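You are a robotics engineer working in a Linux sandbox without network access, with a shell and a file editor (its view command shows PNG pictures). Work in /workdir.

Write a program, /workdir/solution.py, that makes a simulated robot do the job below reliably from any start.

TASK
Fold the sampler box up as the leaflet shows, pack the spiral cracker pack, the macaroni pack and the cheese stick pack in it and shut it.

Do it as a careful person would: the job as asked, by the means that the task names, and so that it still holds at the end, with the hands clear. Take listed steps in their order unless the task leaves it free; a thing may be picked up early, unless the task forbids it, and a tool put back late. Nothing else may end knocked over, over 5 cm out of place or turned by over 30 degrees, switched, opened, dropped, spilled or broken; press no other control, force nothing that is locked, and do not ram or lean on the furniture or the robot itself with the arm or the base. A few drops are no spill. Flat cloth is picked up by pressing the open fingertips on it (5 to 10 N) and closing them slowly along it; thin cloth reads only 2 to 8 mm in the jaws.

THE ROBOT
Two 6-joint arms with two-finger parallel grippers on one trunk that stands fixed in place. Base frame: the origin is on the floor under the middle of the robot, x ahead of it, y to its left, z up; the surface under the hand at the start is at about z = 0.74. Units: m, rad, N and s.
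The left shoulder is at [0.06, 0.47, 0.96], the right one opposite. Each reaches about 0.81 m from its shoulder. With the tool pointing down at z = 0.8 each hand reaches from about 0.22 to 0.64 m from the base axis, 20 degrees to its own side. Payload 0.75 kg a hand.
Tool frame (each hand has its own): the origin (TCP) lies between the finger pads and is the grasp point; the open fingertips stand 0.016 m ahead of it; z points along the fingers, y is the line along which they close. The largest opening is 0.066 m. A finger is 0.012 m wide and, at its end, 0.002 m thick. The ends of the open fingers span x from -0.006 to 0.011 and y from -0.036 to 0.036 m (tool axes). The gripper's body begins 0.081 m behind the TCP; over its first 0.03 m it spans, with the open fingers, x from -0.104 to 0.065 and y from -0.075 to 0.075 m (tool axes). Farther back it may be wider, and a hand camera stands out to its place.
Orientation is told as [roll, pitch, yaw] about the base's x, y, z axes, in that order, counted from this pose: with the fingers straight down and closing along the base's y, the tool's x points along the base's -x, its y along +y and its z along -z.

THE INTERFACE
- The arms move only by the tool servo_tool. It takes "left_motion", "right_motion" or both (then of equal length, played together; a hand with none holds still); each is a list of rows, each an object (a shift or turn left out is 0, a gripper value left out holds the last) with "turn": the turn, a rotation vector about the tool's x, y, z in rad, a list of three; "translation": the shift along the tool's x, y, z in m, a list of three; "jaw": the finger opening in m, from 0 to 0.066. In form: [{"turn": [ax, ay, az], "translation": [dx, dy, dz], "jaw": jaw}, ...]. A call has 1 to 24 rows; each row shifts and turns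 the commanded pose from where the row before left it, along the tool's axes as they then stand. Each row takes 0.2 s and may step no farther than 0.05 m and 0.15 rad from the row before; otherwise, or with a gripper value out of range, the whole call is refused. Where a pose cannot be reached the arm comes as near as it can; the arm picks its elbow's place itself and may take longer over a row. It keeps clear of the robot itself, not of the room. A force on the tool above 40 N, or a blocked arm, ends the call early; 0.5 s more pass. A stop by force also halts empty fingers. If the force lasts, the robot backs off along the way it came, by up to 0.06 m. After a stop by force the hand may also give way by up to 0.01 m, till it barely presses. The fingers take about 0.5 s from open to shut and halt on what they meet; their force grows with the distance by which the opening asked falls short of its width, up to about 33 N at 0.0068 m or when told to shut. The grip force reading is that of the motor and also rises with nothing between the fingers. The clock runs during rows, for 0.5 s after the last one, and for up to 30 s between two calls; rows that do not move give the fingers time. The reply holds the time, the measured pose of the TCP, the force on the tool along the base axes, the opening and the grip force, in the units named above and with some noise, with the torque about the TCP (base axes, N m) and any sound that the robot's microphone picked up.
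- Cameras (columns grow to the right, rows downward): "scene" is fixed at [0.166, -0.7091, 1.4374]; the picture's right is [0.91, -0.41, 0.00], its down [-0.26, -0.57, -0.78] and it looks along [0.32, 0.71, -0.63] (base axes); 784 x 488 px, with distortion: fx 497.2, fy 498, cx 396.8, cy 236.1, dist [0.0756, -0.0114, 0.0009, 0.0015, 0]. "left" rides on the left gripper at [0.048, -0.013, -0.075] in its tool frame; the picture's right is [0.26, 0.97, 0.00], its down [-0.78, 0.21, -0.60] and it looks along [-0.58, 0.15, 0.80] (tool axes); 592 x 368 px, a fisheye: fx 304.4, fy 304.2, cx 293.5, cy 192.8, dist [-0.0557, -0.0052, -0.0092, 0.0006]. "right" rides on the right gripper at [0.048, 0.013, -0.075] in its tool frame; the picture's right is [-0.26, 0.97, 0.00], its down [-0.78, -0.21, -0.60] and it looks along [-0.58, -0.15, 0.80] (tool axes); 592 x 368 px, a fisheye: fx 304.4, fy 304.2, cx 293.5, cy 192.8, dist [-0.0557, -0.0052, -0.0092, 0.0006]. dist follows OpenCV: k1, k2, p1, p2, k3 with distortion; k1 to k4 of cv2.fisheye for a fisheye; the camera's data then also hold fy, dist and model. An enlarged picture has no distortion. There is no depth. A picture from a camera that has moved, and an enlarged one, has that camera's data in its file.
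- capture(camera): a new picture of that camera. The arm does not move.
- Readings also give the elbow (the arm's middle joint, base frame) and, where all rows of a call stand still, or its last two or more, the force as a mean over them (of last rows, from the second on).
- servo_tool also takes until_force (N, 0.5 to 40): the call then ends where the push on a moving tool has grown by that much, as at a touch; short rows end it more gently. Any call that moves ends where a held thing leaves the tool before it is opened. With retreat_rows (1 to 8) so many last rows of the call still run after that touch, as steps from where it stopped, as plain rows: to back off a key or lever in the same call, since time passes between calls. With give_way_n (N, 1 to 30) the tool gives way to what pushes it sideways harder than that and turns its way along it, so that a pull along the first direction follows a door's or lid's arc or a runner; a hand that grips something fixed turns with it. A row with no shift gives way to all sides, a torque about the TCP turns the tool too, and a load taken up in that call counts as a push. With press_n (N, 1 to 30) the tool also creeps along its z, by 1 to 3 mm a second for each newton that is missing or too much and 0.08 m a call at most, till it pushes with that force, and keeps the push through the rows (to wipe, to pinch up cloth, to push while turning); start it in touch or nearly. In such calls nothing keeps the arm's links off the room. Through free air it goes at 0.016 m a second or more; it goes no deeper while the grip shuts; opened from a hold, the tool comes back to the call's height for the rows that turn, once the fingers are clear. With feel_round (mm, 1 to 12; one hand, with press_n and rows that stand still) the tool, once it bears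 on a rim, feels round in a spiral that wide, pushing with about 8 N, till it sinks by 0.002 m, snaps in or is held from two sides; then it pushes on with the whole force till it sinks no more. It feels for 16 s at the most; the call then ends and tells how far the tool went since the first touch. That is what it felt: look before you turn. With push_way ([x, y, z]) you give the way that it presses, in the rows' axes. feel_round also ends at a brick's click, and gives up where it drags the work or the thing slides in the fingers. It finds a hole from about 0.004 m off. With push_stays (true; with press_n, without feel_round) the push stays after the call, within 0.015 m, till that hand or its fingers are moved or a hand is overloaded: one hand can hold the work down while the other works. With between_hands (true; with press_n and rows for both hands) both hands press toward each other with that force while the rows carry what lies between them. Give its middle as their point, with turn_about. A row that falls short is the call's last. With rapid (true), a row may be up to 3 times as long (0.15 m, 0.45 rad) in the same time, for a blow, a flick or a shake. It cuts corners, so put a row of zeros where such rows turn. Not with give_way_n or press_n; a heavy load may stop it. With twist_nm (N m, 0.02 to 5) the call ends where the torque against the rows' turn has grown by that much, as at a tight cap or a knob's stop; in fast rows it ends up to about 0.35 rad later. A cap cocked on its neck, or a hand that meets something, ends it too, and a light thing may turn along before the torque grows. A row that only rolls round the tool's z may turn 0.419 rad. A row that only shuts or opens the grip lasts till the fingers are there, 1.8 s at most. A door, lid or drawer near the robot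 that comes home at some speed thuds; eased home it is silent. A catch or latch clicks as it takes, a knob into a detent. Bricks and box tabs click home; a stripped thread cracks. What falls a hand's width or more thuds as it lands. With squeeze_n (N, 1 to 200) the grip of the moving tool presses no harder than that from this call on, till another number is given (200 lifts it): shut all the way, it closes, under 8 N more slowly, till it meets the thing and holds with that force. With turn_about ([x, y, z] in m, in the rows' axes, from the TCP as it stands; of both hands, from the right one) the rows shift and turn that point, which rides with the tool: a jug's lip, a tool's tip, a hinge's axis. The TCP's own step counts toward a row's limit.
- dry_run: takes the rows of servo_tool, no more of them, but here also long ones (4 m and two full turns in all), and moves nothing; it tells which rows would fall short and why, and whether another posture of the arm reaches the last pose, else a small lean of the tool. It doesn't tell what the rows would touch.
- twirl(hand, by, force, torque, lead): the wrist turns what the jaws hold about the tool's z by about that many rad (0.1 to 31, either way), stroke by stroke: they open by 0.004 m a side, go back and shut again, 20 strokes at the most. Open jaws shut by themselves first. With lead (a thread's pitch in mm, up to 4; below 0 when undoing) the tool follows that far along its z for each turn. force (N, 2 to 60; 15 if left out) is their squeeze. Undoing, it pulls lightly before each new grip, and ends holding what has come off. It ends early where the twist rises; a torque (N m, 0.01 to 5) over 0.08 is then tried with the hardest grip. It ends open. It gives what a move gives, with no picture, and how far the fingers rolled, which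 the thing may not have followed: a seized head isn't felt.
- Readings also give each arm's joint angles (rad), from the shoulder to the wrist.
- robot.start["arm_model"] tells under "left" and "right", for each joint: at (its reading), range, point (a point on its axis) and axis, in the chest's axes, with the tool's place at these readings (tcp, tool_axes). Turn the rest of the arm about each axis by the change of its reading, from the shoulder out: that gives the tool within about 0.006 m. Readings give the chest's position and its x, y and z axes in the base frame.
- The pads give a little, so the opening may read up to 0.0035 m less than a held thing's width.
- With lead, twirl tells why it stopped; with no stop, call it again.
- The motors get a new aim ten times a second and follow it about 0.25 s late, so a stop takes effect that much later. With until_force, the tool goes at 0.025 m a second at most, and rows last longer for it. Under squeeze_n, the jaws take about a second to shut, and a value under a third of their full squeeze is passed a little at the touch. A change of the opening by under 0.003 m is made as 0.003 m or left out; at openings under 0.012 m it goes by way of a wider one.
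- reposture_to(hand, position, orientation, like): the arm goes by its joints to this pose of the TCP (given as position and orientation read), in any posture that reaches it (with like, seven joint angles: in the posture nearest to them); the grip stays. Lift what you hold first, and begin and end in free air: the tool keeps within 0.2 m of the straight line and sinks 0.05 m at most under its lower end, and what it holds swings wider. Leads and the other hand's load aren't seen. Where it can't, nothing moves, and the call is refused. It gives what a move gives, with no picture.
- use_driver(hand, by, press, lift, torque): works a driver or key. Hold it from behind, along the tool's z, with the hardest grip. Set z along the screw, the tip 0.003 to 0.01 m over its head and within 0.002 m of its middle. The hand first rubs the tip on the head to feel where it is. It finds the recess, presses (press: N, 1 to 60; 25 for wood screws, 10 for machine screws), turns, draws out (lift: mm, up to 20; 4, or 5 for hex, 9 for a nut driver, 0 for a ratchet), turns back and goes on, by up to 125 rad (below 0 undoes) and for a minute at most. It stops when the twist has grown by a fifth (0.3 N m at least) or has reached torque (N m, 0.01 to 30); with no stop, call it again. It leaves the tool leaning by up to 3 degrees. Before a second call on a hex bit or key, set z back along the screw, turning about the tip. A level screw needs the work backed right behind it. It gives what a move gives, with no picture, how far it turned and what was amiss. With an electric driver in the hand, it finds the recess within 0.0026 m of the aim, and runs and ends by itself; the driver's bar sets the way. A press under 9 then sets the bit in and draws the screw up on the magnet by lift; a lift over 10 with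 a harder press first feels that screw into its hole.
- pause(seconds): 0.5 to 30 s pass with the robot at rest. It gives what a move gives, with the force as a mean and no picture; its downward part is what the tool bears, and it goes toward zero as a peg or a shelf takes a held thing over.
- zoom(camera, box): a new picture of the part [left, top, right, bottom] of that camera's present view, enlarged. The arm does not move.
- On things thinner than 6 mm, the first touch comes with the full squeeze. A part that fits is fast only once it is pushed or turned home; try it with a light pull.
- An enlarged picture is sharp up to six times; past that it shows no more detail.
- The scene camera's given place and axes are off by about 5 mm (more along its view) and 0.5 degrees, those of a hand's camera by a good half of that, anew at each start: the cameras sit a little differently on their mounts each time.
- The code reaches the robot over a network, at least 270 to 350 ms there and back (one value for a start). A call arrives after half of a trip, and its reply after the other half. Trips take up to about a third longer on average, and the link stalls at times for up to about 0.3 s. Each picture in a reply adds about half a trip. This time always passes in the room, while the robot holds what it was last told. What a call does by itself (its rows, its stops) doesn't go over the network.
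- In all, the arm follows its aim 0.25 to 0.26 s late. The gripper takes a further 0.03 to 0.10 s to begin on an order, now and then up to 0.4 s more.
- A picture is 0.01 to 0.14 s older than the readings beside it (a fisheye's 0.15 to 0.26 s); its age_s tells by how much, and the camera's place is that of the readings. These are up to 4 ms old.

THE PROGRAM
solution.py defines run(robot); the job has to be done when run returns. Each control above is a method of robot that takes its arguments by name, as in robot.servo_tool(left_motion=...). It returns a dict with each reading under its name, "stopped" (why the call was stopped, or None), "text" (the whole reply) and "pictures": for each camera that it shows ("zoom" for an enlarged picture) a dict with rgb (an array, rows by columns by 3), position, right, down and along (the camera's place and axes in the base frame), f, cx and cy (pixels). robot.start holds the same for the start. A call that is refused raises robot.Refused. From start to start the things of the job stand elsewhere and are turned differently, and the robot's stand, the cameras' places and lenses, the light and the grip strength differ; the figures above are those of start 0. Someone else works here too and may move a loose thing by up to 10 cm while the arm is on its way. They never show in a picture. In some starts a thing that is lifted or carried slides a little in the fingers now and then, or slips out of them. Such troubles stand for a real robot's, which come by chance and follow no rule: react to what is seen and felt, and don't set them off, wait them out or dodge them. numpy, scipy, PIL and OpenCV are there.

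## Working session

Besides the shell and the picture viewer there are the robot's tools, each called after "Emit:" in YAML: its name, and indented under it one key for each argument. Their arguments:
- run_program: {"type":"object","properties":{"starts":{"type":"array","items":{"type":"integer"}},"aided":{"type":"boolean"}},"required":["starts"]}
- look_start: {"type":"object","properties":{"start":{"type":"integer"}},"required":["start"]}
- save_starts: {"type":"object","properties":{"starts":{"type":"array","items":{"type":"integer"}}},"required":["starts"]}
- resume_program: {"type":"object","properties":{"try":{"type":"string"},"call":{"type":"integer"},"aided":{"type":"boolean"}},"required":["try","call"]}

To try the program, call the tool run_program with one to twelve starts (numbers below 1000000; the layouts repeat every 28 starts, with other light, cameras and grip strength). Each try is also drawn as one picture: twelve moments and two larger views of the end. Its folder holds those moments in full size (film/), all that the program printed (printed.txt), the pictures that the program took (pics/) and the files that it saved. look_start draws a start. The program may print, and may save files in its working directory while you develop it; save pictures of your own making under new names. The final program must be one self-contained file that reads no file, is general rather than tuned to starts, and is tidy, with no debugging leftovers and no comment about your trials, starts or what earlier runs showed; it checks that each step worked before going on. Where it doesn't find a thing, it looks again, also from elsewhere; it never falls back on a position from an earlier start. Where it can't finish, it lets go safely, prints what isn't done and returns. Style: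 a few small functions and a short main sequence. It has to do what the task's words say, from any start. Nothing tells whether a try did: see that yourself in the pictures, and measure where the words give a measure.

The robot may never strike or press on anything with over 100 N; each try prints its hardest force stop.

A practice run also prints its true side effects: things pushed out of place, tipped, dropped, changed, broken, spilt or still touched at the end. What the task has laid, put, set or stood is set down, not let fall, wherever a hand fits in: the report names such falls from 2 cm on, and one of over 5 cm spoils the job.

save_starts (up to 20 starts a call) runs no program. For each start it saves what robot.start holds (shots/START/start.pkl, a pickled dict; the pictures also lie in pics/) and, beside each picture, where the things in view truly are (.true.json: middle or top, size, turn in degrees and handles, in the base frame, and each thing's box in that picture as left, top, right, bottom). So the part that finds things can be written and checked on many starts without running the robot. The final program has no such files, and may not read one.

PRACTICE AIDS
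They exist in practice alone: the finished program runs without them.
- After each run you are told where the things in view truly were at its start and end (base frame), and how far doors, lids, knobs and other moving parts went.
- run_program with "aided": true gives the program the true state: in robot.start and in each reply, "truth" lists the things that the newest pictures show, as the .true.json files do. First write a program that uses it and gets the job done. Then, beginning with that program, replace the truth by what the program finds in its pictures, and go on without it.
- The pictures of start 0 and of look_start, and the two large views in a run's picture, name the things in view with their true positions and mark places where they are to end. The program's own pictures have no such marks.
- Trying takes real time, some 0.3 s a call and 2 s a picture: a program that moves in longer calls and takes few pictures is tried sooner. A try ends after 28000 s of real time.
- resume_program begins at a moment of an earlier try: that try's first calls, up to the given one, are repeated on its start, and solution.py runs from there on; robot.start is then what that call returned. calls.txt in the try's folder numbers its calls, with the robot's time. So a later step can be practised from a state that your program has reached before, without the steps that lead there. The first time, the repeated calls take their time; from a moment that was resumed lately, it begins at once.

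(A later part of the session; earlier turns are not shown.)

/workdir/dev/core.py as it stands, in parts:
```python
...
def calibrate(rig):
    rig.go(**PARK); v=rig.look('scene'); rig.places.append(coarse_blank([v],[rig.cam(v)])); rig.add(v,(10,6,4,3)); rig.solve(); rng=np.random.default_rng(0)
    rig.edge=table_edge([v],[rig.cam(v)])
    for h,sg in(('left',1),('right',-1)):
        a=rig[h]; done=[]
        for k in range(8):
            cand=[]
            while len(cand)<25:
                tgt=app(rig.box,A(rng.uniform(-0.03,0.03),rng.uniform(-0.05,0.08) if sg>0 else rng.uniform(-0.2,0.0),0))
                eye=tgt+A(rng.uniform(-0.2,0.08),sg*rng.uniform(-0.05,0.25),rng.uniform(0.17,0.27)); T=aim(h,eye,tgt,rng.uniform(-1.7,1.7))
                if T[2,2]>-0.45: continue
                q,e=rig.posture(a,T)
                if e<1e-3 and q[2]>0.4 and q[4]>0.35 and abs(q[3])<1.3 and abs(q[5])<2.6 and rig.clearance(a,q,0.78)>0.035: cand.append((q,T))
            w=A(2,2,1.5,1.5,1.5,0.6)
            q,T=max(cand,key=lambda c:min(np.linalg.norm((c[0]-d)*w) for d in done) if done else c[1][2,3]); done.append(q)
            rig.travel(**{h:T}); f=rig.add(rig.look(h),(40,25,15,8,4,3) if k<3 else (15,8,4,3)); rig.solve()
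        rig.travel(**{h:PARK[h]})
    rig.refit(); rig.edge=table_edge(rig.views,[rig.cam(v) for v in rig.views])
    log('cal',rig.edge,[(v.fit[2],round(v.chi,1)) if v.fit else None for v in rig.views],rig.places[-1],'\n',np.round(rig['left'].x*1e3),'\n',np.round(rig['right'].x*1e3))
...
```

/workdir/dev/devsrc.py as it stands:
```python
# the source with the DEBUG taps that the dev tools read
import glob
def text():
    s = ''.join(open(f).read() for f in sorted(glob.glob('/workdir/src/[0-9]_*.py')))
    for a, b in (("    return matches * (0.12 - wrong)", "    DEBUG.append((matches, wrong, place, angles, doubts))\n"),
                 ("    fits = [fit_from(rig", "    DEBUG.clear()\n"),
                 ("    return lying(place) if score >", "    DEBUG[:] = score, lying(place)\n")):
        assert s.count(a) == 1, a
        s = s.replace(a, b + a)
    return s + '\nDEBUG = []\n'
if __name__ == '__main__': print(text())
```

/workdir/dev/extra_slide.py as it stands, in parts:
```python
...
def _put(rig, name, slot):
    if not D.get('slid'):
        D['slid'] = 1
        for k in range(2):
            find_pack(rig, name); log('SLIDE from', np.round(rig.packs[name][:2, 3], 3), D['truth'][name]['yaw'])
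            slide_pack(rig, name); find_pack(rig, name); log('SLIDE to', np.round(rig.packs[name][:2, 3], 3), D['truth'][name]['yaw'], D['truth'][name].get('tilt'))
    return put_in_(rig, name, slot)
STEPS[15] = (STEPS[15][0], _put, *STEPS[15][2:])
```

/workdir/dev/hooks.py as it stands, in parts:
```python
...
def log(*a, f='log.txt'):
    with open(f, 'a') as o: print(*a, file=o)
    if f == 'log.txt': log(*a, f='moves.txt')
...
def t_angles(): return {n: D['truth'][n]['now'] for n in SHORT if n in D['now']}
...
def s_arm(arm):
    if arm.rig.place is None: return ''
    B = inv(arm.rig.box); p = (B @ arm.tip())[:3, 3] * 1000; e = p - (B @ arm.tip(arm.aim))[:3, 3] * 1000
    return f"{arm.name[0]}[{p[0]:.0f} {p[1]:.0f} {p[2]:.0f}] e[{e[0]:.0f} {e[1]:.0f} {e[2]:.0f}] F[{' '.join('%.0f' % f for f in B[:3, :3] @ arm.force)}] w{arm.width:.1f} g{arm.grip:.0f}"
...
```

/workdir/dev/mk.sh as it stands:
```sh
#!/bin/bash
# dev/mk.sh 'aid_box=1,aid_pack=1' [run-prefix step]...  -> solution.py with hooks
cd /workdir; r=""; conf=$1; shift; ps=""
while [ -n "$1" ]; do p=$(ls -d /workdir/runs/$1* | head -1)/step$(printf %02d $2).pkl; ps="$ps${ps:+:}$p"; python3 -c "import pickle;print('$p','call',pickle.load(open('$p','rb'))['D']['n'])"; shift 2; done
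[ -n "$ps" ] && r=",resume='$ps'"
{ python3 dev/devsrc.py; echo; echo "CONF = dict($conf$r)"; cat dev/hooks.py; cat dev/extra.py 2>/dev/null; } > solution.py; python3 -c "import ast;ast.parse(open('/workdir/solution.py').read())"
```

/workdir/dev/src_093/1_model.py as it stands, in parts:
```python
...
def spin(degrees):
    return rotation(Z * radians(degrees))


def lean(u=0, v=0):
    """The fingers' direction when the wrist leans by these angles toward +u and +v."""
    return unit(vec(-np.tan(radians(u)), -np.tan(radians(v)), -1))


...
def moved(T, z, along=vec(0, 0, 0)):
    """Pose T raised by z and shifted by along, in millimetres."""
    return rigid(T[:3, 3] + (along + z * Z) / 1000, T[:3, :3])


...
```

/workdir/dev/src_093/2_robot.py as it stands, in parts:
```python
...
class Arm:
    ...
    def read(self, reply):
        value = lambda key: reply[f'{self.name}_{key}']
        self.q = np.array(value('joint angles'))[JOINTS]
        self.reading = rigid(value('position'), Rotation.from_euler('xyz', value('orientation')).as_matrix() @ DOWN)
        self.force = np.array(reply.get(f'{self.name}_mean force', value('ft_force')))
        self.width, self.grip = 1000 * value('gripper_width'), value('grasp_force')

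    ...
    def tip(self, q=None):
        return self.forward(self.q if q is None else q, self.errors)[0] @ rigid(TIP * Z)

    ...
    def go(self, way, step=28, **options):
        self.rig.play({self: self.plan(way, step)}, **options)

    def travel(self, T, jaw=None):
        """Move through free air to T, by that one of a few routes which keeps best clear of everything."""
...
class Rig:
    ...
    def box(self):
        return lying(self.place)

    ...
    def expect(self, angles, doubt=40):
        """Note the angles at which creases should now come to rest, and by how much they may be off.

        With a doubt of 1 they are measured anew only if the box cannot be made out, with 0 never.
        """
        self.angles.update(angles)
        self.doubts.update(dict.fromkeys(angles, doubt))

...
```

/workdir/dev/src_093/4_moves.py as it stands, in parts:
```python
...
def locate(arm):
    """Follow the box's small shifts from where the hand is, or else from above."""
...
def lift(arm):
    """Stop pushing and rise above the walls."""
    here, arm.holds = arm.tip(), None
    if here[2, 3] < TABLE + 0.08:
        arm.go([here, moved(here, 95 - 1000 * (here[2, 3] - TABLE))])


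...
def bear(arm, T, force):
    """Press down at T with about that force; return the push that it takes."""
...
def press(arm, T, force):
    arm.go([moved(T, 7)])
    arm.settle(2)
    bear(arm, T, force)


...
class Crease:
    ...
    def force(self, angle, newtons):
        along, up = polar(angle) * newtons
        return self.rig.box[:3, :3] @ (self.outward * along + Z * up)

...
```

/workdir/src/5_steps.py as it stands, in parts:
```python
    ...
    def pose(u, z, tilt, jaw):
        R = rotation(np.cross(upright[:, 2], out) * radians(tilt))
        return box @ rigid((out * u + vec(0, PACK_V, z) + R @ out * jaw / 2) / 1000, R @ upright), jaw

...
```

```bash
cd /workdir; cp -r src dev/src_102; cat > dev/extra.py <<'EOF'
def tlog(tag, rig):
    a = t_angles(); t, i = a.get('wall top', 0), a.get('inner wall', 0)
    log(f"  T {tag:12s} top={t:.1f} sum={t + i - 180:+.1f} front={a.get('front wall', 0):.1f} w={rig.left.width:.2f} g={rig.left.grip:.1f} Fr={rig.right.force[2]:.0f} Fl={rig.left.force[2]:.0f} clicks={rig.clicks}")
def press_tabs_home(rig):
    left, right = rig.arms
    rig.expect({'front wall': 90.5, 'wall top': 60, 'inner wall': 119}, 1.5)
    on_crest = lambda arm: rig.pose((55 * arm.side, 74, 57), lean(22 * arm.side, 25 * arm.side), spin(315) @ V)
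    lift(right)
    right.travel(moved(on_crest(right), 70), 0)
    locate(right)
    grip, clicks = left.tip(), rig.clicks
    tlog('start', rig)
    press(right, on_crest(right), 16); tlog('press16', rig)
    left.go([(grip, 0)] * 5, squeeze_n=5); tlog('sq5', rig)
    bear(right, on_crest(right), 31); tlog('bear31', rig)
    for k in range(4):
        left.go([(grip, 0)] * 6, squeeze_n=3); tlog('sq3', rig)
        w = left.width
        left.go([(grip, w + 0.3 * k)] * 6); tlog(f'jaw+{0.3 * k:.1f}', rig)
        left.go([(grip, w + 0.3 * k)] * 4); tlog(f'jaw+{0.3 * k:.1f}', rig)
        if rig.clicks > clicks: break
    raise SystemError
EOF
dev/mk.sh 'aid_box=0,aid_pack=0,until=10,stop=1' 102_start263 9 102_start262 9 102_start267 9 102_start261 9
```

```text
/workdir/runs/102_start263/step09.pkl call 318
/workdir/runs/102_start262/step09.pkl call 292
/workdir/runs/102_start267/step09.pkl call 329
/workdir/runs/102_start261/step09.pkl call 260
```

Emit:
resume_program:
  try: "runs/102_start263"
  call: 318
  aided: true

```text
start 263: the program ran to its end; ended at 813 s after 30 calls; force stops 0; side effects: sampler roll is still touched; picture: runs/103_start263/film.png
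truly, at the start (base frame, m): sampler box middle [0.332, 0.138, 0.741], turned 166.0 degrees; spiral cracker pack middle [0.491, 0.38, 0.754], turned -154.0 degrees; sampler box inside top [0.331, 0.136, 0.743], turned 166.0 degrees; macaroni pack middle [0.349, 0.496, 0.754], turned -29.0 degrees; cheese stick pack middle [0.324, -0.259, 0.754], turned -139.0 degrees; sampler box back wall middle [0.305, 0.034, 0.741], turned to -0.0 degrees (shut 90.0, open 0.0); sampler box lid middle [0.28, -0.065, 0.741], turned to -0.0 degrees (shut 90.0, open 0.0); sampler box right back ear middle [0.197, 0.062, 0.741], turned to 0.0 degrees (shut 90.0, open 0.0); sampler box right lid wing middle [0.181, -0.043, 0.741], turned to 0.0 degrees (shut 90.0, open 0.0); sampler box left back ear middle [0.414, 0.006, 0.741], turned to 0.0 degrees (shut 90.0, open 0.0); sampler box left lid wing middle [0.378, -0.094, 0.741], turned to 0.0 degrees (shut 90.0, open 0.0); sampler box lid flap middle [0.256, -0.159, 0.741], turned to 0.0 degrees (shut 90.0, open 0.0); sampler box right side middle [0.223, 0.165, 0.741], turned to -0.0 degrees (shut 90.0, open 0.0); sampler box left side middle [0.441, 0.11, 0.741], turned to -0.0 degrees (shut 90.0, open 0.0); sampler box leaflet middle [0.585, 0.047, 0.89], turned -91.0 degrees; sampler box front wall middle [0.359, 0.242, 0.741], turned to -0.0 degrees (shut 90.0, open 0.0)
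truly, at the end (base frame, m): sampler box middle [0.39, 0.031, 0.742], turned 178.0 degrees; spiral cracker pack middle [0.491, 0.38, 0.754], turned -154.0 degrees; sampler box inside top [0.39, 0.029, 0.743], turned 178.0 degrees; macaroni pack middle [0.349, 0.496, 0.754], turned -29.0 degrees; cheese stick pack middle [0.329, -0.413, 0.754], turned -142.0 degrees; sampler box left front ear middle [0.448, 0.108, 0.766], turned to 89.6 degrees (shut 90.0, open 0.0); sampler box right front ear middle [0.336, 0.111, 0.766], turned to 89.6 degrees (shut 90.0, open 0.0); sampler box wall top middle [0.392, 0.109, 0.794], turned to 69.9 degrees (shut 90.0, open 0.0); sampler box inner wall middle [0.392, 0.105, 0.77], turned to 108.3 degrees (shut 90.0, open 0.0); sampler box front wall middle [0.392, 0.113, 0.767], turned to 89.8 degrees (shut 90.0, open 0.0); sampler box right side middle [0.304, 0.033, 0.767], turned to 91.7 degrees (shut 90.0, open 0.0); sampler box left side middle [0.476, 0.029, 0.767], turned to 91.7 degrees (shut 90.0, open 0.0); sampler box right back ear middle [0.331, -0.045, 0.766], turned to 92.0 degrees (shut 90.0, open 0.0); sampler box left back ear middle [0.445, -0.047, 0.766], turned to 93.7 degrees (shut 90.0, open 0.0); sampler box leaflet middle [0.593, 0.047, 0.89], turned -92.0 degrees; sampler box back wall middle [0.387, -0.076, 0.742], turned to -0.1 degrees (shut 90.0, open 0.0)
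truly, parts that move: sampler box back wall turns from 90 (shut) to 0 (open) degrees: -0 at the start, -6.6 to 1.8 on the way, -0.1 at the end; sampler box lid turns from 90 (shut) to 0 (open) degrees: -0 at the start, -0.3 to 5.1 on the way, -0.3 at the end; sampler box right back ear turns from 90 (shut) to 0 (open) degrees: 0 at the start, -75.4 to 155.9 on the way, 92 at the end; sampler box right lid wing turns from 90 (shut) to 0 (open) degrees: 0 at the start, 0 to 0.4 on the way, 0.3 at the end; sampler box left back ear turns from 90 (shut) to 0 (open) degrees: 0 at the start, -78.4 to 158.8 on the way, 93.7 at the end; sampler box left lid wing turns from 90 (shut) to 0 (open) degrees: 0 at the start, 0 to 0.3 on the way, 0.3 at the end; sampler box lid flap turns from 90 (shut) to 0 (open) degrees: 0 at the start, 0 to 0.4 on the way, 0.3 at the end; sampler box right side turns from 90 (shut) to 0 (open) degrees: -0 at the start, -0 to 160 on the way, 91.7 at the end
stopped
```

```bash
cd /workdir; cat $(ls -dt runs/* | head -1)/log.txt | cut -c1-150
```

```text
9 roll the inner wall over @318 t=754 real=457 F=92 N=92 Nf=93 Fb=94 Nb=92 top=3 inner=32 (387,35,0.2)
  fit 328 locate:914<press_tabs_home 0.6 m68 w0.01 err [-0.1  3.9  0.5] 
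  T start        top=56.8 sum=-0.9 front=90.6 w=7.80 g=33.3 Fr=0 Fl=-1 clicks=0
  T press16      top=58.0 sum=-0.7 front=90.6 w=7.80 g=33.4 Fr=18 Fl=-3 clicks=0
  T sq5          top=58.8 sum=-1.3 front=90.5 w=8.70 g=7.3 Fr=19 Fl=-5 clicks=0
  T bear31       top=67.8 sum=-0.1 front=90.1 w=9.00 g=7.3 Fr=30 Fl=-6 clicks=0
  T sq3          top=69.9 sum=-0.9 front=89.9 w=9.40 g=4.1 Fr=32 Fl=-3 clicks=0
  T jaw+0.0      top=69.8 sum=-1.4 front=89.8 w=10.60 g=0.8 Fr=33 Fl=-3 clicks=0
  T jaw+0.0      top=69.8 sum=-1.5 front=89.8 w=10.60 g=0.2 Fr=33 Fl=-3 clicks=0
  T sq3          top=69.6 sum=-1.5 front=89.8 w=9.20 g=13.6 Fr=33 Fl=-0 clicks=0
  T jaw+0.3      top=69.6 sum=-1.5 front=89.8 w=9.70 g=4.2 Fr=33 Fl=-3 clicks=0
  T jaw+0.3      top=69.5 sum=-1.6 front=89.9 w=9.70 g=4.5 Fr=33 Fl=-4 clicks=0
  T sq3          top=69.5 sum=-1.6 front=89.9 w=9.70 g=4.3 Fr=33 Fl=-0 clicks=0
  T jaw+0.6      top=69.6 sum=-1.6 front=89.8 w=9.90 g=1.7 Fr=33 Fl=-3 clicks=0
  T jaw+0.6      top=69.6 sum=-1.6 front=89.8 w=9.90 g=1.9 Fr=33 Fl=-3 clicks=0
  T sq3          top=69.6 sum=-1.6 front=89.8 w=9.90 g=2.0 Fr=33 Fl=0 clicks=0
  T jaw+0.9      top=69.9 sum=-1.7 front=89.8 w=11.00 g=0.0 Fr=33 Fl=-2 clicks=0
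  T jaw+0.9      top=69.9 sum=-1.8 front=89.8 w=11.00 g=0.1 Fr=33 Fl=-2 clicks=0
STOPPED 348 
```

```bash
cd /workdir; python3 - <<'EOF'
s = open('dev/extra.py').read()
s = s[:s.index('    for k in range(4)')] + '''    for k in range(2):
        for squeeze, pull in ((10, 12), (4, 6), (3, 4), (2, 3), (1, 2), (1, 2), (5, 8)):
            left.go([(grip, 0, pull)] * 6, squeeze_n=squeeze); tlog(f'sq{squeeze} p{pull}', rig)
            if rig.clicks > clicks: raise SystemError
        left.go([(left.tip(), jaw) for jaw in (0, 0, 15, 15)] + [(grip, 15)] * 2); tlog('open', rig)
        left.go([(grip, 0)] * 6, squeeze_n=3); tlog('sq3', rig)
    raise SystemError
'''
s = s.replace("front={a.get('front wall', 0):.1f}", "front={f:.1f} v={81.5 + 51 * np.cos(radians(f)) + 7 * np.cos(radians(f + t)) + 52 * np.cos(radians(f + t + i)):.2f}").replace("a.get('inner wall', 0)\n", "a.get('inner wall', 0); f = a.get('front wall', 0)\n")
open('dev/extra.py','w').write(s)
EOF
dev/mk.sh 'aid_box=0,aid_pack=0,until=10,stop=1' 102_start263 9 102_start262 9 102_start267 9 102_start261 9
```

```text
/workdir/runs/102_start263/step09.pkl call 318
/workdir/runs/102_start262/step09.pkl call 292
/workdir/runs/102_start267/step09.pkl call 329
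/workdir/runs/102_start261/step09.pkl call 260
```

Emit:
resume_program:
  try: "runs/102_start263"
  call: 318
  aided: true

```text
start 263: the program ran to its end; ended at 823 s after 32 calls; force stops 0; side effects: sampler front is still touched; sampler roll is still touched; sampler inner is still touched; picture: runs/104_start263/film.png
truly, at the start (base frame, m): sampler box middle [0.332, 0.138, 0.741], turned 166.0 degrees; spiral cracker pack middle [0.491, 0.38, 0.754], turned -154.0 degrees; sampler box inside top [0.331, 0.136, 0.743], turned 166.0 degrees; macaroni pack middle [0.349, 0.496, 0.754], turned -29.0 degrees; cheese stick pack middle [0.324, -0.259, 0.754], turned -139.0 degrees; sampler box back wall middle [0.305, 0.034, 0.741], turned to -0.0 degrees (shut 90.0, open 0.0); sampler box lid middle [0.28, -0.065, 0.741], turned to -0.0 degrees (shut 90.0, open 0.0); sampler box right back ear middle [0.197, 0.062, 0.741], turned to 0.0 degrees (shut 90.0, open 0.0); sampler box right lid wing middle [0.181, -0.043, 0.741], turned to 0.0 degrees (shut 90.0, open 0.0); sampler box left back ear middle [0.414, 0.006, 0.741], turned to 0.0 degrees (shut 90.0, open 0.0); sampler box left lid wing middle [0.378, -0.094, 0.741], turned to 0.0 degrees (shut 90.0, open 0.0); sampler box lid flap middle [0.256, -0.159, 0.741], turned to 0.0 degrees (shut 90.0, open 0.0); sampler box right side middle [0.223, 0.165, 0.741], turned to -0.0 degrees (shut 90.0, open 0.0); sampler box left side middle [0.441, 0.11, 0.741], turned to -0.0 degrees (shut 90.0, open 0.0); sampler box leaflet middle [0.585, 0.047, 0.89], turned -91.0 degrees; sampler box front wall middle [0.359, 0.242, 0.741], turned to -0.0 degrees (shut 90.0, open 0.0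)
truly, at the end (base frame, m): sampler box middle [0.388, 0.033, 0.742], turned 180.0 degrees; spiral cracker pack middle [0.491, 0.38, 0.754], turned -154.0 degrees; sampler box inside top [0.388, 0.031, 0.743], turned 180.0 degrees; macaroni pack middle [0.349, 0.496, 0.754], turned -29.0 degrees; cheese stick pack middle [0.329, -0.413, 0.754], turned -142.0 degrees; sampler box left front ear middle [0.445, 0.111, 0.766], turned to 89.6 degrees (shut 90.0, open 0.0); sampler box right front ear middle [0.332, 0.112, 0.766], turned to 89.6 degrees (shut 90.0, open 0.0); sampler box inner wall middle [0.388, 0.108, 0.767], turned to 91.8 degrees (shut 90.0, open 0.0); sampler box wall top middle [0.388, 0.111, 0.793], turned to 88.7 degrees (shut 90.0, open 0.0); sampler box front wall middle [0.388, 0.115, 0.767], turned to 89.8 degrees (shut 90.0, open 0.0); sampler box right side middle [0.302, 0.034, 0.767], turned to 91.4 degrees (shut 90.0, open 0.0); sampler box left side middle [0.473, 0.032, 0.768], turned to 91.5 degrees (shut 90.0, open 0.0); sampler box right back ear middle [0.33, -0.044, 0.767], turned to 92.0 degrees (shut 90.0, open 0.0); sampler box left back ear middle [0.444, -0.044, 0.767], turned to 93.6 degrees (shut 90.0, open 0.0); sampler box leaflet middle [0.59, 0.047, 0.89], turned -92.0 degrees; sampler box back wall middle [0.387, -0.075, 0.742], turned to -0.4 degrees (shut 90.0, open 0.0)
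truly, parts that move: sampler box back wall turns from 90 (shut) to 0 (open) degrees: -0 at the start, -1.7 to -0 on the way, -0.4 at the end; sampler box lid turns from 90 (shut) to 0 (open) degrees: -0 at the start, -0.3 to 0.4 on the way, -0.3 at the end; sampler box right back ear turns from 90 (shut) to 0 (open) degrees: 0 at the start, 0 to 92 on the way, 92 at the end; sampler box right lid wing turns from 90 (shut) to 0 (open) degrees: 0 at the start, 0 to 0.4 on the way, 0.3 at the end; sampler box left back ear turns from 90 (shut) to 0 (open) degrees: 0 at the start, 0 to 93.8 on the way, 93.6 at the end; sampler box left lid wing turns from 90 (shut) to 0 (open) degrees: 0 at the start, 0 to 0.3 on the way, 0.3 at the end; sampler box lid flap turns from 90 (shut) to 0 (open) degrees: 0 at the start, 0 to 0 on the way, 0 at the end; sampler box right side turns from 90 (shut) to 0 (open) degrees: -0 at the start, -0 to 91.9 on the way, 91.4 at the end
stopped
```

```bash
cd /workdir; cat $(ls -dt runs/* | head -1)/log.txt | cut -c1-150
```

```text
9 roll the inner wall over @318 t=754 real=0 F=92 N=92 Nf=93 Fb=94 Nb=92 top=3 inner=32 (387,35,0.2)
  fit 320 locate:914<roll_inner_wall 0.6 m107 w0.00 err [-0.4  4.4 -0.2] 
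  fit 326 locate:914<press_tabs_home 0.5 m62 w0.00 err [0.4 3.6 0.4] 
  T start        top=57.3 sum=-0.7 front=90.6 v=74.95 w=7.80 g=32.4 Fr=1 Fl=2 clicks=0
  T press16      top=58.0 sum=-0.6 front=90.6 v=74.99 w=7.80 g=32.7 Fr=15 Fl=-0 clicks=0
  T sq5          top=58.7 sum=-1.3 front=90.5 v=74.32 w=9.00 g=7.0 Fr=14 Fl=-3 clicks=0
  T bear31       top=67.9 sum=-0.1 front=90.1 v=74.92 w=9.00 g=7.5 Fr=33 Fl=-5 clicks=0
  T sq10 p12     top=70.5 sum=+0.1 front=89.9 v=74.99 w=9.00 g=9.3 Fr=33 Fl=15 clicks=0
  T sq4 p6       top=70.8 sum=+0.1 front=89.9 v=74.98 w=9.20 g=4.1 Fr=34 Fl=-0 clicks=0
  T sq3 p4       top=70.8 sum=+0.1 front=89.9 v=74.98 w=9.20 g=3.5 Fr=34 Fl=-1 clicks=0
  T sq2 p3       top=70.8 sum=+0.1 front=89.9 v=74.98 w=9.20 g=3.6 Fr=34 Fl=-1 clicks=0
  T sq1 p2       top=70.9 sum=-0.7 front=89.8 v=74.25 w=9.70 g=3.4 Fr=34 Fl=-1 clicks=0
  T sq1 p2       top=71.0 sum=-0.8 front=89.8 v=74.16 w=9.70 g=3.8 Fr=34 Fl=-1 clicks=0
  T sq5 p8       top=71.4 sum=+0.0 front=89.9 v=74.87 w=9.20 g=2.5 Fr=33 Fl=5 clicks=0
  T open         top=70.0 sum=-1.6 front=89.7 v=73.48 w=14.50 g=0.0 Fr=34 Fl=-3 clicks=0
  T sq3          top=69.5 sum=-1.6 front=89.8 v=73.50 w=9.40 g=12.5 Fr=35 Fl=-2 clicks=0
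  T sq10 p12     top=69.6 sum=-1.4 front=89.9 v=73.67 w=9.40 g=13.7 Fr=33 Fl=18 clicks=0
  T sq4 p6       top=69.5 sum=-1.4 front=89.9 v=73.68 w=9.20 g=12.3 Fr=35 Fl=1 clicks=0
  T sq3 p4       top=70.1 sum=+0.0 front=89.9 v=74.92 w=9.00 g=5.8 Fr=34 Fl=0 clicks=0
  T sq2 p3       top=70.7 sum=-0.3 front=89.9 v=74.62 w=9.20 g=3.7 Fr=34 Fl=0 clicks=0
  T sq1 p2       top=71.0 sum=-1.3 front=89.8 v=73.71 w=9.90 g=2.9 Fr=34 Fl=-0 clicks=0
  T sq1 p2       top=71.3 sum=-1.2 front=89.8 v=73.78 w=9.90 g=3.1 Fr=34 Fl=0 clicks=0
  T sq5 p8       top=71.6 sum=-0.2 front=89.8 v=74.68 w=9.40 g=3.3 Fr=33 Fl=5 clicks=0
  T open         top=72.1 sum=-1.1 front=89.6 v=73.85 w=14.70 g=0.0 Fr=33 Fl=-3 clicks=0
  T sq3          top=88.2 sum=+0.5 front=89.7 v=74.95 w=9.20 g=4.7 Fr=32 Fl=-1 clicks=2
STOPPED 350 
```

```bash
cd /workdir; python3 - <<'EOF'
s = open('dev/extra.py').read()
s = s[:s.index('    for k in range(2)')] + '''    for k in range(8):
        for squeeze, pull in ((6, 10), (1, 3)):
            left.go([(grip, 0, pull)] * 6, squeeze_n=squeeze); tlog(f'sq{squeeze} p{pull}', rig)
            if rig.clicks > clicks: raise SystemError
    raise SystemError
'''
open('dev/extra.py','w').write(s)
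EOF
dev/mk.sh 'aid_box=0,aid_pack=0,until=10,stop=1' 102_start263 9 102_start262 9 102_start267 9 102_start261 9 >/dev/null
```

```text
(no output)
```

Emit:
resume_program:
  try: "runs/102_start263"
  call: 318
  aided: true

```text
start 263: the program ran to its end; ended at 818 s after 29 calls; force stops 0; side effects: sampler front is still touched; sampler roll is still touched; sampler inner is still touched; picture: runs/105_start263/film.png
truly, at the start (base frame, m): sampler box middle [0.332, 0.138, 0.741], turned 166.0 degrees; spiral cracker pack middle [0.491, 0.38, 0.754], turned -154.0 degrees; sampler box inside top [0.331, 0.136, 0.743], turned 166.0 degrees; macaroni pack middle [0.349, 0.496, 0.754], turned -29.0 degrees; cheese stick pack middle [0.324, -0.259, 0.754], turned -139.0 degrees; sampler box back wall middle [0.305, 0.034, 0.741], turned to -0.0 degrees (shut 90.0, open 0.0); sampler box lid middle [0.28, -0.065, 0.741], turned to -0.0 degrees (shut 90.0, open 0.0); sampler box right back ear middle [0.197, 0.062, 0.741], turned to 0.0 degrees (shut 90.0, open 0.0); sampler box right lid wing middle [0.181, -0.043, 0.741], turned to 0.0 degrees (shut 90.0, open 0.0); sampler box left back ear middle [0.414, 0.006, 0.741], turned to 0.0 degrees (shut 90.0, open 0.0); sampler box left lid wing middle [0.378, -0.094, 0.741], turned to 0.0 degrees (shut 90.0, open 0.0); sampler box lid flap middle [0.256, -0.159, 0.741], turned to 0.0 degrees (shut 90.0, open 0.0); sampler box right side middle [0.223, 0.165, 0.741], turned to -0.0 degrees (shut 90.0, open 0.0); sampler box left side middle [0.441, 0.11, 0.741], turned to -0.0 degrees (shut 90.0, open 0.0); sampler box leaflet middle [0.585, 0.047, 0.89], turned -91.0 degrees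; sampler box front wall middle [0.359, 0.242, 0.741], turned to -0.0 degrees (shut 90.0, open 0.0)
truly, at the end (base frame, m): sampler box middle [0.39, 0.035, 0.742], turned -179.0 degrees; spiral cracker pack middle [0.491, 0.38, 0.754], turned -154.0 degrees; sampler box inside top [0.39, 0.033, 0.743], turned -179.0 degrees; macaroni pack middle [0.349, 0.496, 0.754], turned -29.0 degrees; cheese stick pack middle [0.329, -0.413, 0.754], turned -142.0 degrees; sampler box left front ear middle [0.446, 0.114, 0.766], turned to 89.6 degrees (shut 90.0, open 0.0); sampler box right front ear middle [0.333, 0.113, 0.766], turned to 89.6 degrees (shut 90.0, open 0.0); sampler box inner wall middle [0.389, 0.11, 0.769], turned to 108.2 degrees (shut 90.0, open 0.0); sampler box front wall middle [0.389, 0.117, 0.767], turned to 89.8 degrees (shut 90.0, open 0.0); sampler box wall top middle [0.389, 0.113, 0.794], turned to 71.3 degrees (shut 90.0, open 0.0); sampler box right side middle [0.305, 0.034, 0.767], turned to 91.7 degrees (shut 90.0, open 0.0); sampler box left side middle [0.476, 0.036, 0.767], turned to 91.7 degrees (shut 90.0, open 0.0); sampler box right back ear middle [0.334, -0.043, 0.766], turned to 92.0 degrees (shut 90.0, open 0.0); sampler box left back ear middle [0.449, -0.041, 0.766], turned to 93.7 degrees (shut 90.0, open 0.0); sampler box leaflet middle [0.592, 0.047, 0.89], turned -92.0 degrees; sampler box back wall middle [0.392, -0.072, 0.742], turned to -0.1 degrees (shut 90.0, open 0.0)
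truly, parts that move: sampler box back wall turns from 90 (shut) to 0 (open) degrees: -0 at the start, -1.4 to -0 on the way, -0.1 at the end; sampler box lid turns from 90 (shut) to 0 (open) degrees: -0 at the start, -0.3 to 0.4 on the way, -0.3 at the end; sampler box right back ear turns from 90 (shut) to 0 (open) degrees: 0 at the start, 0 to 92 on the way, 92 at the end; sampler box right lid wing turns from 90 (shut) to 0 (open) degrees: 0 at the start, 0 to 0.4 on the way, 0.3 at the end; sampler box left back ear turns from 90 (shut) to 0 (open) degrees: 0 at the start, 0 to 93.8 on the way, 93.7 at the end; sampler box left lid wing turns from 90 (shut) to 0 (open) degrees: 0 at the start, 0 to 0.3 on the way, 0.3 at the end; sampler box lid flap turns from 90 (shut) to 0 (open) degrees: 0 at the start, 0 to 0 on the way, 0 at the end; sampler box right side turns from 90 (shut) to 0 (open) degrees: -0 at the start, -0 to 91.9 on the way, 91.7 at the end
stopped
```

```bash
cd /workdir; grep "  T \|TROUB" $(ls -dt runs/* | head -1)/log.txt | cut -c1-150
```

```text
  T start        top=57.3 sum=-0.7 front=90.6 v=74.95 w=7.80 g=33.3 Fr=1 Fl=3 clicks=0
  T press16      top=57.9 sum=-0.7 front=90.6 v=74.91 w=7.80 g=33.3 Fr=16 Fl=2 clicks=0
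  T sq5          top=58.7 sum=-1.3 front=90.5 v=74.32 w=8.70 g=7.1 Fr=16 Fl=-2 clicks=0
  T bear31       top=68.2 sum=+0.0 front=90.1 v=75.00 w=9.00 g=6.3 Fr=33 Fl=-4 clicks=0
  T sq6 p10      top=70.6 sum=+0.1 front=89.9 v=74.99 w=9.20 g=6.5 Fr=33 Fl=10 clicks=0
  T sq1 p3       top=70.9 sum=-0.6 front=89.8 v=74.35 w=9.40 g=3.1 Fr=35 Fl=-5 clicks=0
  T sq6 p10      top=71.3 sum=+0.1 front=89.9 v=74.96 w=9.20 g=5.2 Fr=35 Fl=7 clicks=0
  T sq1 p3       top=71.2 sum=-0.3 front=89.8 v=74.61 w=9.40 g=3.0 Fr=35 Fl=-6 clicks=0
  T sq6 p10      top=71.4 sum=+0.1 front=89.9 v=74.96 w=9.20 g=5.6 Fr=34 Fl=8 clicks=0
  T sq1 p3       top=71.3 sum=-0.2 front=89.8 v=74.69 w=9.40 g=3.4 Fr=36 Fl=-6 clicks=0
  T sq6 p10      top=71.4 sum=+0.1 front=89.9 v=74.96 w=9.00 g=6.0 Fr=34 Fl=6 clicks=0
  T sq1 p3       top=71.3 sum=-0.3 front=89.8 v=74.60 w=9.40 g=3.7 Fr=35 Fl=-6 clicks=0
  T sq6 p10      top=71.4 sum=+0.1 front=89.9 v=74.96 w=9.20 g=5.3 Fr=34 Fl=7 clicks=0
  T sq1 p3       top=71.2 sum=-0.9 front=89.8 v=74.06 w=9.90 g=3.8 Fr=35 Fl=-6 clicks=0
  T sq6 p10      top=71.6 sum=+0.1 front=89.9 v=74.95 w=9.20 g=4.3 Fr=34 Fl=7 clicks=0
  T sq1 p3       top=71.4 sum=-0.3 front=89.8 v=74.60 w=9.40 g=3.6 Fr=35 Fl=-6 clicks=0
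  T sq6 p10      top=71.5 sum=+0.1 front=89.9 v=74.95 w=9.00 g=5.7 Fr=34 Fl=6 clicks=0
  T sq1 p3       top=71.4 sum=+0.0 front=89.9 v=74.87 w=9.20 g=3.2 Fr=35 Fl=-7 clicks=0
  T sq6 p10      top=71.4 sum=+0.1 front=89.9 v=74.96 w=9.00 g=5.4 Fr=34 Fl=6 clicks=0
  T sq1 p3       top=71.3 sum=-0.4 front=89.8 v=74.51 w=9.70 g=4.1 Fr=35 Fl=-6 clicks=0
```

```bash
cd /workdir; python3 - <<'EOF'
s = open('dev/extra.py').read()
s = s[:s.index('    for k in range(8)')] + '''    down = right.push
    left.go([(grip, 0, 0)] * 6, squeeze_n=3); tlog(f'sq3', rig)
    for H in (5, 10, 14):
        right.go([(on_crest(right), None, down - H * rig.box[:3, 1])] * 2); tlog(f'H{H}', rig); log('  T', s_arm(right))
        if rig.clicks > clicks: raise SystemError
    for k in range(2):
        for squeeze, pull in ((6, 10), (1, 3)):
            left.go([(grip, 0, pull)] * 6, squeeze_n=squeeze); tlog(f'sq{squeeze} p{pull}', rig)
            if rig.clicks > clicks: raise SystemError
    raise SystemError
'''
open('dev/extra.py','w').write(s)
EOF
dev/mk.sh 'aid_box=0,aid_pack=0,until=10,stop=1' 102_start263 9 102_start262 9 102_start267 9 102_start261 9 >/dev/null
```

```text
(no output)
```

Emit:
resume_program:
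  try: "runs/102_start263"
  call: 318
  aided: true

```text
start 263: the program ran to its end; ended at 792 s after 18 calls; force stops 1, the hardest at 41 N; side effects: sampler inner is still touched; picture: runs/106_start263/film.png
truly, at the start (base frame, m): sampler box middle [0.332, 0.138, 0.741], turned 166.0 degrees; spiral cracker pack middle [0.491, 0.38, 0.754], turned -154.0 degrees; sampler box inside top [0.331, 0.136, 0.743], turned 166.0 degrees; macaroni pack middle [0.349, 0.496, 0.754], turned -29.0 degrees; cheese stick pack middle [0.324, -0.259, 0.754], turned -139.0 degrees; sampler box back wall middle [0.305, 0.034, 0.741], turned to -0.0 degrees (shut 90.0, open 0.0); sampler box lid middle [0.28, -0.065, 0.741], turned to -0.0 degrees (shut 90.0, open 0.0); sampler box right back ear middle [0.197, 0.062, 0.741], turned to 0.0 degrees (shut 90.0, open 0.0); sampler box right lid wing middle [0.181, -0.043, 0.741], turned to 0.0 degrees (shut 90.0, open 0.0); sampler box left back ear middle [0.414, 0.006, 0.741], turned to 0.0 degrees (shut 90.0, open 0.0); sampler box left lid wing middle [0.378, -0.094, 0.741], turned to 0.0 degrees (shut 90.0, open 0.0); sampler box lid flap middle [0.256, -0.159, 0.741], turned to 0.0 degrees (shut 90.0, open 0.0); sampler box right side middle [0.223, 0.165, 0.741], turned to -0.0 degrees (shut 90.0, open 0.0); sampler box left side middle [0.441, 0.11, 0.741], turned to -0.0 degrees (shut 90.0, open 0.0); sampler box leaflet middle [0.585, 0.047, 0.89], turned -91.0 degrees; sampler box front wall middle [0.359, 0.242, 0.741], turned to -0.0 degrees (shut 90.0, open 0.0)
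truly, at the end (base frame, m): sampler box middle [0.388, 0.031, 0.741], turned 180.0 degrees; spiral cracker pack middle [0.491, 0.38, 0.754], turned -154.0 degrees; sampler box inside top [0.388, 0.03, 0.743], turned 180.0 degrees; macaroni pack middle [0.349, 0.496, 0.754], turned -29.0 degrees; cheese stick pack middle [0.329, -0.413, 0.754], turned -142.0 degrees; sampler box right front ear middle [0.332, 0.11, 0.766], turned to 89.6 degrees (shut 90.0, open 0.0); sampler box wall top middle [0.389, 0.111, 0.795], turned to 47.5 degrees (shut 90.0, open 0.0); sampler box inner wall middle [0.389, 0.087, 0.784], turned to 75.2 degrees (shut 90.0, open 0.0); sampler box front wall middle [0.389, 0.113, 0.767], turned to 89.0 degrees (shut 90.0, open 0.0); sampler box right side middle [0.303, 0.032, 0.767], turned to 91.7 degrees (shut 90.0, open 0.0); sampler box left front ear middle [0.445, 0.109, 0.766], turned to 89.6 degrees (shut 90.0, open 0.0); sampler box left side middle [0.474, 0.031, 0.767], turned to 91.7 degrees (shut 90.0, open 0.0); sampler box right back ear middle [0.331, -0.046, 0.766], turned to 92.0 degrees (shut 90.0, open 0.0); sampler box leaflet middle [0.591, 0.047, 0.89], turned -92.0 degrees; sampler box left back ear middle [0.445, -0.045, 0.766], turned to 93.7 degrees (shut 90.0, open 0.0); sampler box back wall middle [0.388, -0.076, 0.741], turned to 0.0 degrees (shut 90.0, open 0.0)
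truly, parts that move: sampler box back wall turns from 90 (shut) to 0 (open) degrees: -0 at the start, -1.5 to 0.1 on the way, 0 at the end; sampler box lid turns from 90 (shut) to 0 (open) degrees: -0 at the start, -0.3 to 0.4 on the way, -0.3 at the end; sampler box right back ear turns from 90 (shut) to 0 (open) degrees: 0 at the start, 0 to 92 on the way, 92 at the end; sampler box right lid wing turns from 90 (shut) to 0 (open) degrees: 0 at the start, 0 to 0.4 on the way, 0.3 at the end; sampler box left back ear turns from 90 (shut) to 0 (open) degrees: 0 at the start, 0 to 93.8 on the way, 93.7 at the end; sampler box left lid wing turns from 90 (shut) to 0 (open) degrees: 0 at the start, 0 to 0.3 on the way, 0.3 at the end; sampler box lid flap turns from 90 (shut) to 0 (open) degrees: 0 at the start, 0 to 0 on the way, 0 at the end; sampler box right side turns from 90 (shut) to 0 (open) degrees: -0 at the start, -0 to 91.9 on the way, 91.7 at the end
stopped
```

```bash
cd /workdir; grep "  T \|TROUB" $(ls -dt runs/* | head -1)/log.txt | cut -c1-150
```

```text
  T start        top=57.0 sum=-0.8 front=90.6 v=74.87 w=7.80 g=33.3 Fr=-1 Fl=-1 clicks=0
  T press16      top=57.7 sum=-0.6 front=90.6 v=75.01 w=7.80 g=32.7 Fr=15 Fl=-2 clicks=0
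  T sq5          top=58.1 sum=-1.7 front=90.5 v=73.99 w=9.00 g=7.4 Fr=15 Fl=-4 clicks=0
  T bear31       top=67.8 sum=-0.1 front=90.1 v=74.93 w=9.00 g=7.1 Fr=34 Fl=-6 clicks=0
  T sq3          top=69.7 sum=-0.4 front=89.9 v=74.57 w=9.20 g=4.6 Fr=35 Fl=-5 clicks=0
  T H5           top=70.6 sum=-0.6 front=89.9 v=74.36 w=9.20 g=4.9 Fr=38 Fl=-4 clicks=0
  T r[-55 73 56] e[0 -1 -1] F[-3 1 38] w0.0 g0
  TROUBLE 336 stopped in row 2 (right hand): the force on the tool passed its limit at 41 N (the readings are from after the stop); the commanded pose
```

```bash
cd /workdir; python3 - <<'EOF'
s = open('dev/extra.py').read()
s = s[:s.index('    bear(right, on_crest(right), 31)')] + '''    way = rig.box[:3, :3] @ lean(0, 28)
    push = 22
    for _ in range(4):
        right.go([(on_crest(right), None, push * way)] * 2); tlog(f'push{push:.0f}', rig); log('  T', s_arm(right))
        if norm(right.force) > 29.5: break
        push += min(32 - norm(right.force), 6)
    for k in range(2):
        for squeeze, pull in ((3, 0), (6, 10)):
            if rig.clicks > clicks: raise SystemError
            left.go([(grip, 0, pull)] * 6, squeeze_n=squeeze); tlog(f'sq{squeeze} p{pull}', rig); log('  T', s_arm(right))
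    raise SystemError
'''
open('dev/extra.py','w').write(s)
EOF
dev/mk.sh 'aid_box=0,aid_pack=0,until=10,stop=1' 102_start263 9 102_start262 9 102_start267 9 102_start261 9 >/dev/null
```

```text
(no output)
```

Emit:
resume_program:
  try: "runs/102_start263"
  call: 318
  aided: true

```text
start 263: the program ran to its end; ended at 790 s after 16 calls; force stops 0; side effects: sampler front is still touched; sampler roll is still touched; sampler inner is still touched; picture: runs/107_start263/film.png
truly, at the start (base frame, m): sampler box middle [0.332, 0.138, 0.741], turned 166.0 degrees; spiral cracker pack middle [0.491, 0.38, 0.754], turned -154.0 degrees; sampler box inside top [0.331, 0.136, 0.743], turned 166.0 degrees; macaroni pack middle [0.349, 0.496, 0.754], turned -29.0 degrees; cheese stick pack middle [0.324, -0.259, 0.754], turned -139.0 degrees; sampler box back wall middle [0.305, 0.034, 0.741], turned to -0.0 degrees (shut 90.0, open 0.0); sampler box lid middle [0.28, -0.065, 0.741], turned to -0.0 degrees (shut 90.0, open 0.0); sampler box right back ear middle [0.197, 0.062, 0.741], turned to 0.0 degrees (shut 90.0, open 0.0); sampler box right lid wing middle [0.181, -0.043, 0.741], turned to 0.0 degrees (shut 90.0, open 0.0); sampler box left back ear middle [0.414, 0.006, 0.741], turned to 0.0 degrees (shut 90.0, open 0.0); sampler box left lid wing middle [0.378, -0.094, 0.741], turned to 0.0 degrees (shut 90.0, open 0.0); sampler box lid flap middle [0.256, -0.159, 0.741], turned to 0.0 degrees (shut 90.0, open 0.0); sampler box right side middle [0.223, 0.165, 0.741], turned to -0.0 degrees (shut 90.0, open 0.0); sampler box left side middle [0.441, 0.11, 0.741], turned to -0.0 degrees (shut 90.0, open 0.0); sampler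 box leaflet middle [0.585, 0.047, 0.89], turned -91.0 degrees; sampler box front wall middle [0.359, 0.242, 0.741], turned to -0.0 degrees (shut 90.0, open 0.0)
truly, at the end (base frame, m): sampler box middle [0.391, 0.031, 0.741], turned -179.0 degrees; spiral cracker pack middle [0.491, 0.38, 0.754], turned -154.0 degrees; sampler box inside top [0.391, 0.029, 0.743], turned -179.0 degrees; macaroni pack middle [0.349, 0.496, 0.754], turned -29.0 degrees; cheese stick pack middle [0.329, -0.413, 0.754], turned -142.0 degrees; sampler box left front ear middle [0.447, 0.11, 0.766], turned to 89.6 degrees (shut 90.0, open 0.0); sampler box right front ear middle [0.334, 0.108, 0.766], turned to 89.6 degrees (shut 90.0, open 0.0); sampler box inner wall middle [0.39, 0.106, 0.769], turned to 108.7 degrees (shut 90.0, open 0.0); sampler box front wall middle [0.39, 0.112, 0.767], turned to 89.9 degrees (shut 90.0, open 0.0); sampler box wall top middle [0.39, 0.109, 0.794], turned to 71.4 degrees (shut 90.0, open 0.0); sampler box right side middle [0.306, 0.029, 0.767], turned to 91.7 degrees (shut 90.0, open 0.0); sampler box left side middle [0.477, 0.032, 0.767], turned to 91.7 degrees (shut 90.0, open 0.0); sampler box right back ear middle [0.335, -0.047, 0.766], turned to 92.0 degrees (shut 90.0, open 0.0); sampler box left back ear middle [0.45, -0.045, 0.766], turned to 93.7 degrees (shut 90.0, open 0.0); sampler box leaflet middle [0.591, 0.047, 0.89], turned -92.0 degrees; sampler box back wall middle [0.393, -0.077, 0.742], turned to -0.0 degrees (shut 90.0, open 0.0)
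truly, parts that move: sampler box back wall turns from 90 (shut) to 0 (open) degrees: -0 at the start, -1.4 to -0 on the way, -0 at the end; sampler box lid turns from 90 (shut) to 0 (open) degrees: -0 at the start, -0.3 to 0.4 on the way, -0.3 at the end; sampler box right back ear turns from 90 (shut) to 0 (open) degrees: 0 at the start, 0 to 92 on the way, 92 at the end; sampler box right lid wing turns from 90 (shut) to 0 (open) degrees: 0 at the start, 0 to 0.4 on the way, 0.3 at the end; sampler box left back ear turns from 90 (shut) to 0 (open) degrees: 0 at the start, 0 to 93.8 on the way, 93.7 at the end; sampler box left lid wing turns from 90 (shut) to 0 (open) degrees: 0 at the start, 0 to 0.3 on the way, 0.3 at the end; sampler box lid flap turns from 90 (shut) to 0 (open) degrees: 0 at the start, 0 to 0 on the way, 0 at the end; sampler box right side turns from 90 (shut) to 0 (open) degrees: -0 at the start, -0 to 91.9 on the way, 91.7 at the end
stopped
```

```bash
cd /workdir; grep "  T \|TROUB" $(ls -dt runs/* | head -1)/log.txt | cut -c1-150
```

```text
  T start        top=57.2 sum=-0.8 front=90.6 v=74.86 w=7.80 g=33.0 Fr=0 Fl=1 clicks=0
  T press16      top=57.7 sum=-0.7 front=90.6 v=74.92 w=7.80 g=32.6 Fr=15 Fl=-1 clicks=0
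  T sq5          top=58.3 sum=-1.6 front=90.5 v=74.07 w=9.00 g=6.4 Fr=15 Fl=-3 clicks=0
  T push22       top=68.5 sum=+0.0 front=90.1 v=74.98 w=9.00 g=6.4 Fr=37 Fl=-5 clicks=0
  T r[-52 71 55] e[3 -3 -2] F[-5 -1 37] w0.0 g17
  T sq3 p0       top=70.3 sum=-0.4 front=89.9 v=74.55 w=9.20 g=4.1 Fr=37 Fl=-5 clicks=0
  T r[-52 70 55] e[3 -4 -2] F[-5 -2 37] w0.0 g17
  T sq6 p10      top=71.3 sum=+0.1 front=89.9 v=74.96 w=9.20 g=4.0 Fr=35 Fl=8 clicks=0
  T r[-52 70 55] e[3 -4 -2] F[-4 0 35] w0.0 g17
  T sq3 p0       top=71.3 sum=+0.1 front=89.9 v=74.96 w=9.20 g=4.8 Fr=37 Fl=-8 clicks=0
  T r[-52 70 55] e[3 -4 -2] F[-4 -1 37] w0.0 g16
  T sq6 p10      top=71.4 sum=+0.1 front=89.9 v=74.96 w=9.20 g=4.9 Fr=35 Fl=6 clicks=0
  T r[-52 70 55] e[3 -4 -2] F[-4 1 35] w0.0 g17
```

```bash
cd /workdir; python3 - <<'EOF'
s = open('dev/extra.py').read()
s = s[:s.index('    way = rig.box[:3, :3] @ lean(0, 28)')] + '''    push = bear(right, on_crest(right), 28); tlog(f'push{push:.0f}', rig); log('  T', s_arm(right))
    left.go([(grip, 0, 0)] * 6, squeeze_n=3); tlog(f'sq3', rig)
    crest = on_crest(right)
    for du, dv in ((8, 0), (0, 0), (-8, 0), (0, 0), (0, 8), (0, 0), (0, -8), (0, 0)):
        if rig.clicks > clicks: raise SystemError
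        q = right.q
        right.go([(rig.pose((-55, 74, 57), lean(-22 + du, -25 + dv), spin(315) @ V), None, push)] * 2); tlog(f'rock{du},{dv}', rig); log('  T', s_arm(right), np.round(right.q - q, 3))
    raise SystemError
'''
open('dev/extra.py','w').write(s)
EOF
dev/mk.sh 'aid_box=0,aid_pack=0,until=10,stop=1' 102_start263 9 102_start262 9 102_start267 9 102_start261 9 >/dev/null
```

```text
(no output)
```

Emit:
resume_program:
  try: "runs/102_start263"
  call: 318
  aided: true

```text
start 263: the program ran to its end; ended at 796 s after 21 calls; force stops 0; side effects: sampler front is still touched; sampler roll is still touched; sampler inner is still touched; picture: runs/108_start263/film.png
truly, at the start (base frame, m): sampler box middle [0.332, 0.138, 0.741], turned 166.0 degrees; spiral cracker pack middle [0.491, 0.38, 0.754], turned -154.0 degrees; sampler box inside top [0.331, 0.136, 0.743], turned 166.0 degrees; macaroni pack middle [0.349, 0.496, 0.754], turned -29.0 degrees; cheese stick pack middle [0.324, -0.259, 0.754], turned -139.0 degrees; sampler box back wall middle [0.305, 0.034, 0.741], turned to -0.0 degrees (shut 90.0, open 0.0); sampler box lid middle [0.28, -0.065, 0.741], turned to -0.0 degrees (shut 90.0, open 0.0); sampler box right back ear middle [0.197, 0.062, 0.741], turned to 0.0 degrees (shut 90.0, open 0.0); sampler box right lid wing middle [0.181, -0.043, 0.741], turned to 0.0 degrees (shut 90.0, open 0.0); sampler box left back ear middle [0.414, 0.006, 0.741], turned to 0.0 degrees (shut 90.0, open 0.0); sampler box left lid wing middle [0.378, -0.094, 0.741], turned to 0.0 degrees (shut 90.0, open 0.0); sampler box lid flap middle [0.256, -0.159, 0.741], turned to 0.0 degrees (shut 90.0, open 0.0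); sampler box right side middle [0.223, 0.165, 0.741], turned to -0.0 degrees (shut 90.0, open 0.0); sampler box left side middle [0.441, 0.11, 0.741], turned to -0.0 degrees (shut 90.0, open 0.0); sampler box leaflet middle [0.585, 0.047, 0.89], turned -91.0 degrees; sampler box front wall middle [0.359, 0.242, 0.741], turned to -0.0 degrees (shut 90.0, open 0.0)
truly, at the end (base frame, m): sampler box middle [0.388, 0.031, 0.743], turned 179.0 degrees; spiral cracker pack middle [0.491, 0.38, 0.754], turned -154.0 degrees; sampler box inside top [0.388, 0.03, 0.744], turned 179.0 degrees; macaroni pack middle [0.349, 0.496, 0.754], turned -29.0 degrees; cheese stick pack middle [0.329, -0.413, 0.754], turned -142.0 degrees; sampler box left front ear middle [0.445, 0.109, 0.766], turned to 89.6 degrees (shut 90.0, open 0.0); sampler box right front ear middle [0.332, 0.111, 0.766], turned to 89.6 degrees (shut 90.0, open 0.0); sampler box wall top middle [0.389, 0.111, 0.794], turned to 70.3 degrees (shut 90.0, open 0.0); sampler box inner wall middle [0.389, 0.107, 0.77], turned to 108.9 degrees (shut 90.0, open 0.0); sampler box front wall middle [0.389, 0.114, 0.767], turned to 89.9 degrees (shut 90.0, open 0.0); sampler box right side middle [0.302, 0.033, 0.769], turned to 91.7 degrees (shut 90.0, open 0.0); sampler box left side middle [0.473, 0.03, 0.769], turned to 91.7 degrees (shut 90.0, open 0.0); sampler box right back ear middle [0.329, -0.044, 0.769], turned to 92.0 degrees (shut 90.0, open 0.0); sampler box left back ear middle [0.444, -0.045, 0.769], turned to 93.7 degrees (shut 90.0, open 0.0); sampler box leaflet middle [0.589, 0.047, 0.89], turned -92.0 degrees; sampler box back wall middle [0.386, -0.076, 0.744], turned to -1.3 degrees (shut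 90.0, open 0.0)
truly, parts that move: sampler box back wall turns from 90 (shut) to 0 (open) degrees: -0 at the start, -1.9 to -0 on the way, -1.3 at the end; sampler box lid turns from 90 (shut) to 0 (open) degrees: -0 at the start, -0.3 to 0.4 on the way, -0.3 at the end; sampler box right back ear turns from 90 (shut) to 0 (open) degrees: 0 at the start, 0 to 92 on the way, 92 at the end; sampler box right lid wing turns from 90 (shut) to 0 (open) degrees: 0 at the start, 0 to 0.4 on the way, 0.3 at the end; sampler box left back ear turns from 90 (shut) to 0 (open) degrees: 0 at the start, 0 to 93.8 on the way, 93.7 at the end; sampler box left lid wing turns from 90 (shut) to 0 (open) degrees: 0 at the start, 0 to 0.3 on the way, 0.3 at the end; sampler box lid flap turns from 90 (shut) to 0 (open) degrees: 0 at the start, 0 to 0 on the way, 0 at the end; sampler box right side turns from 90 (shut) to 0 (open) degrees: -0 at the start, -0 to 91.9 on the way, 91.7 at the end
stopped
```

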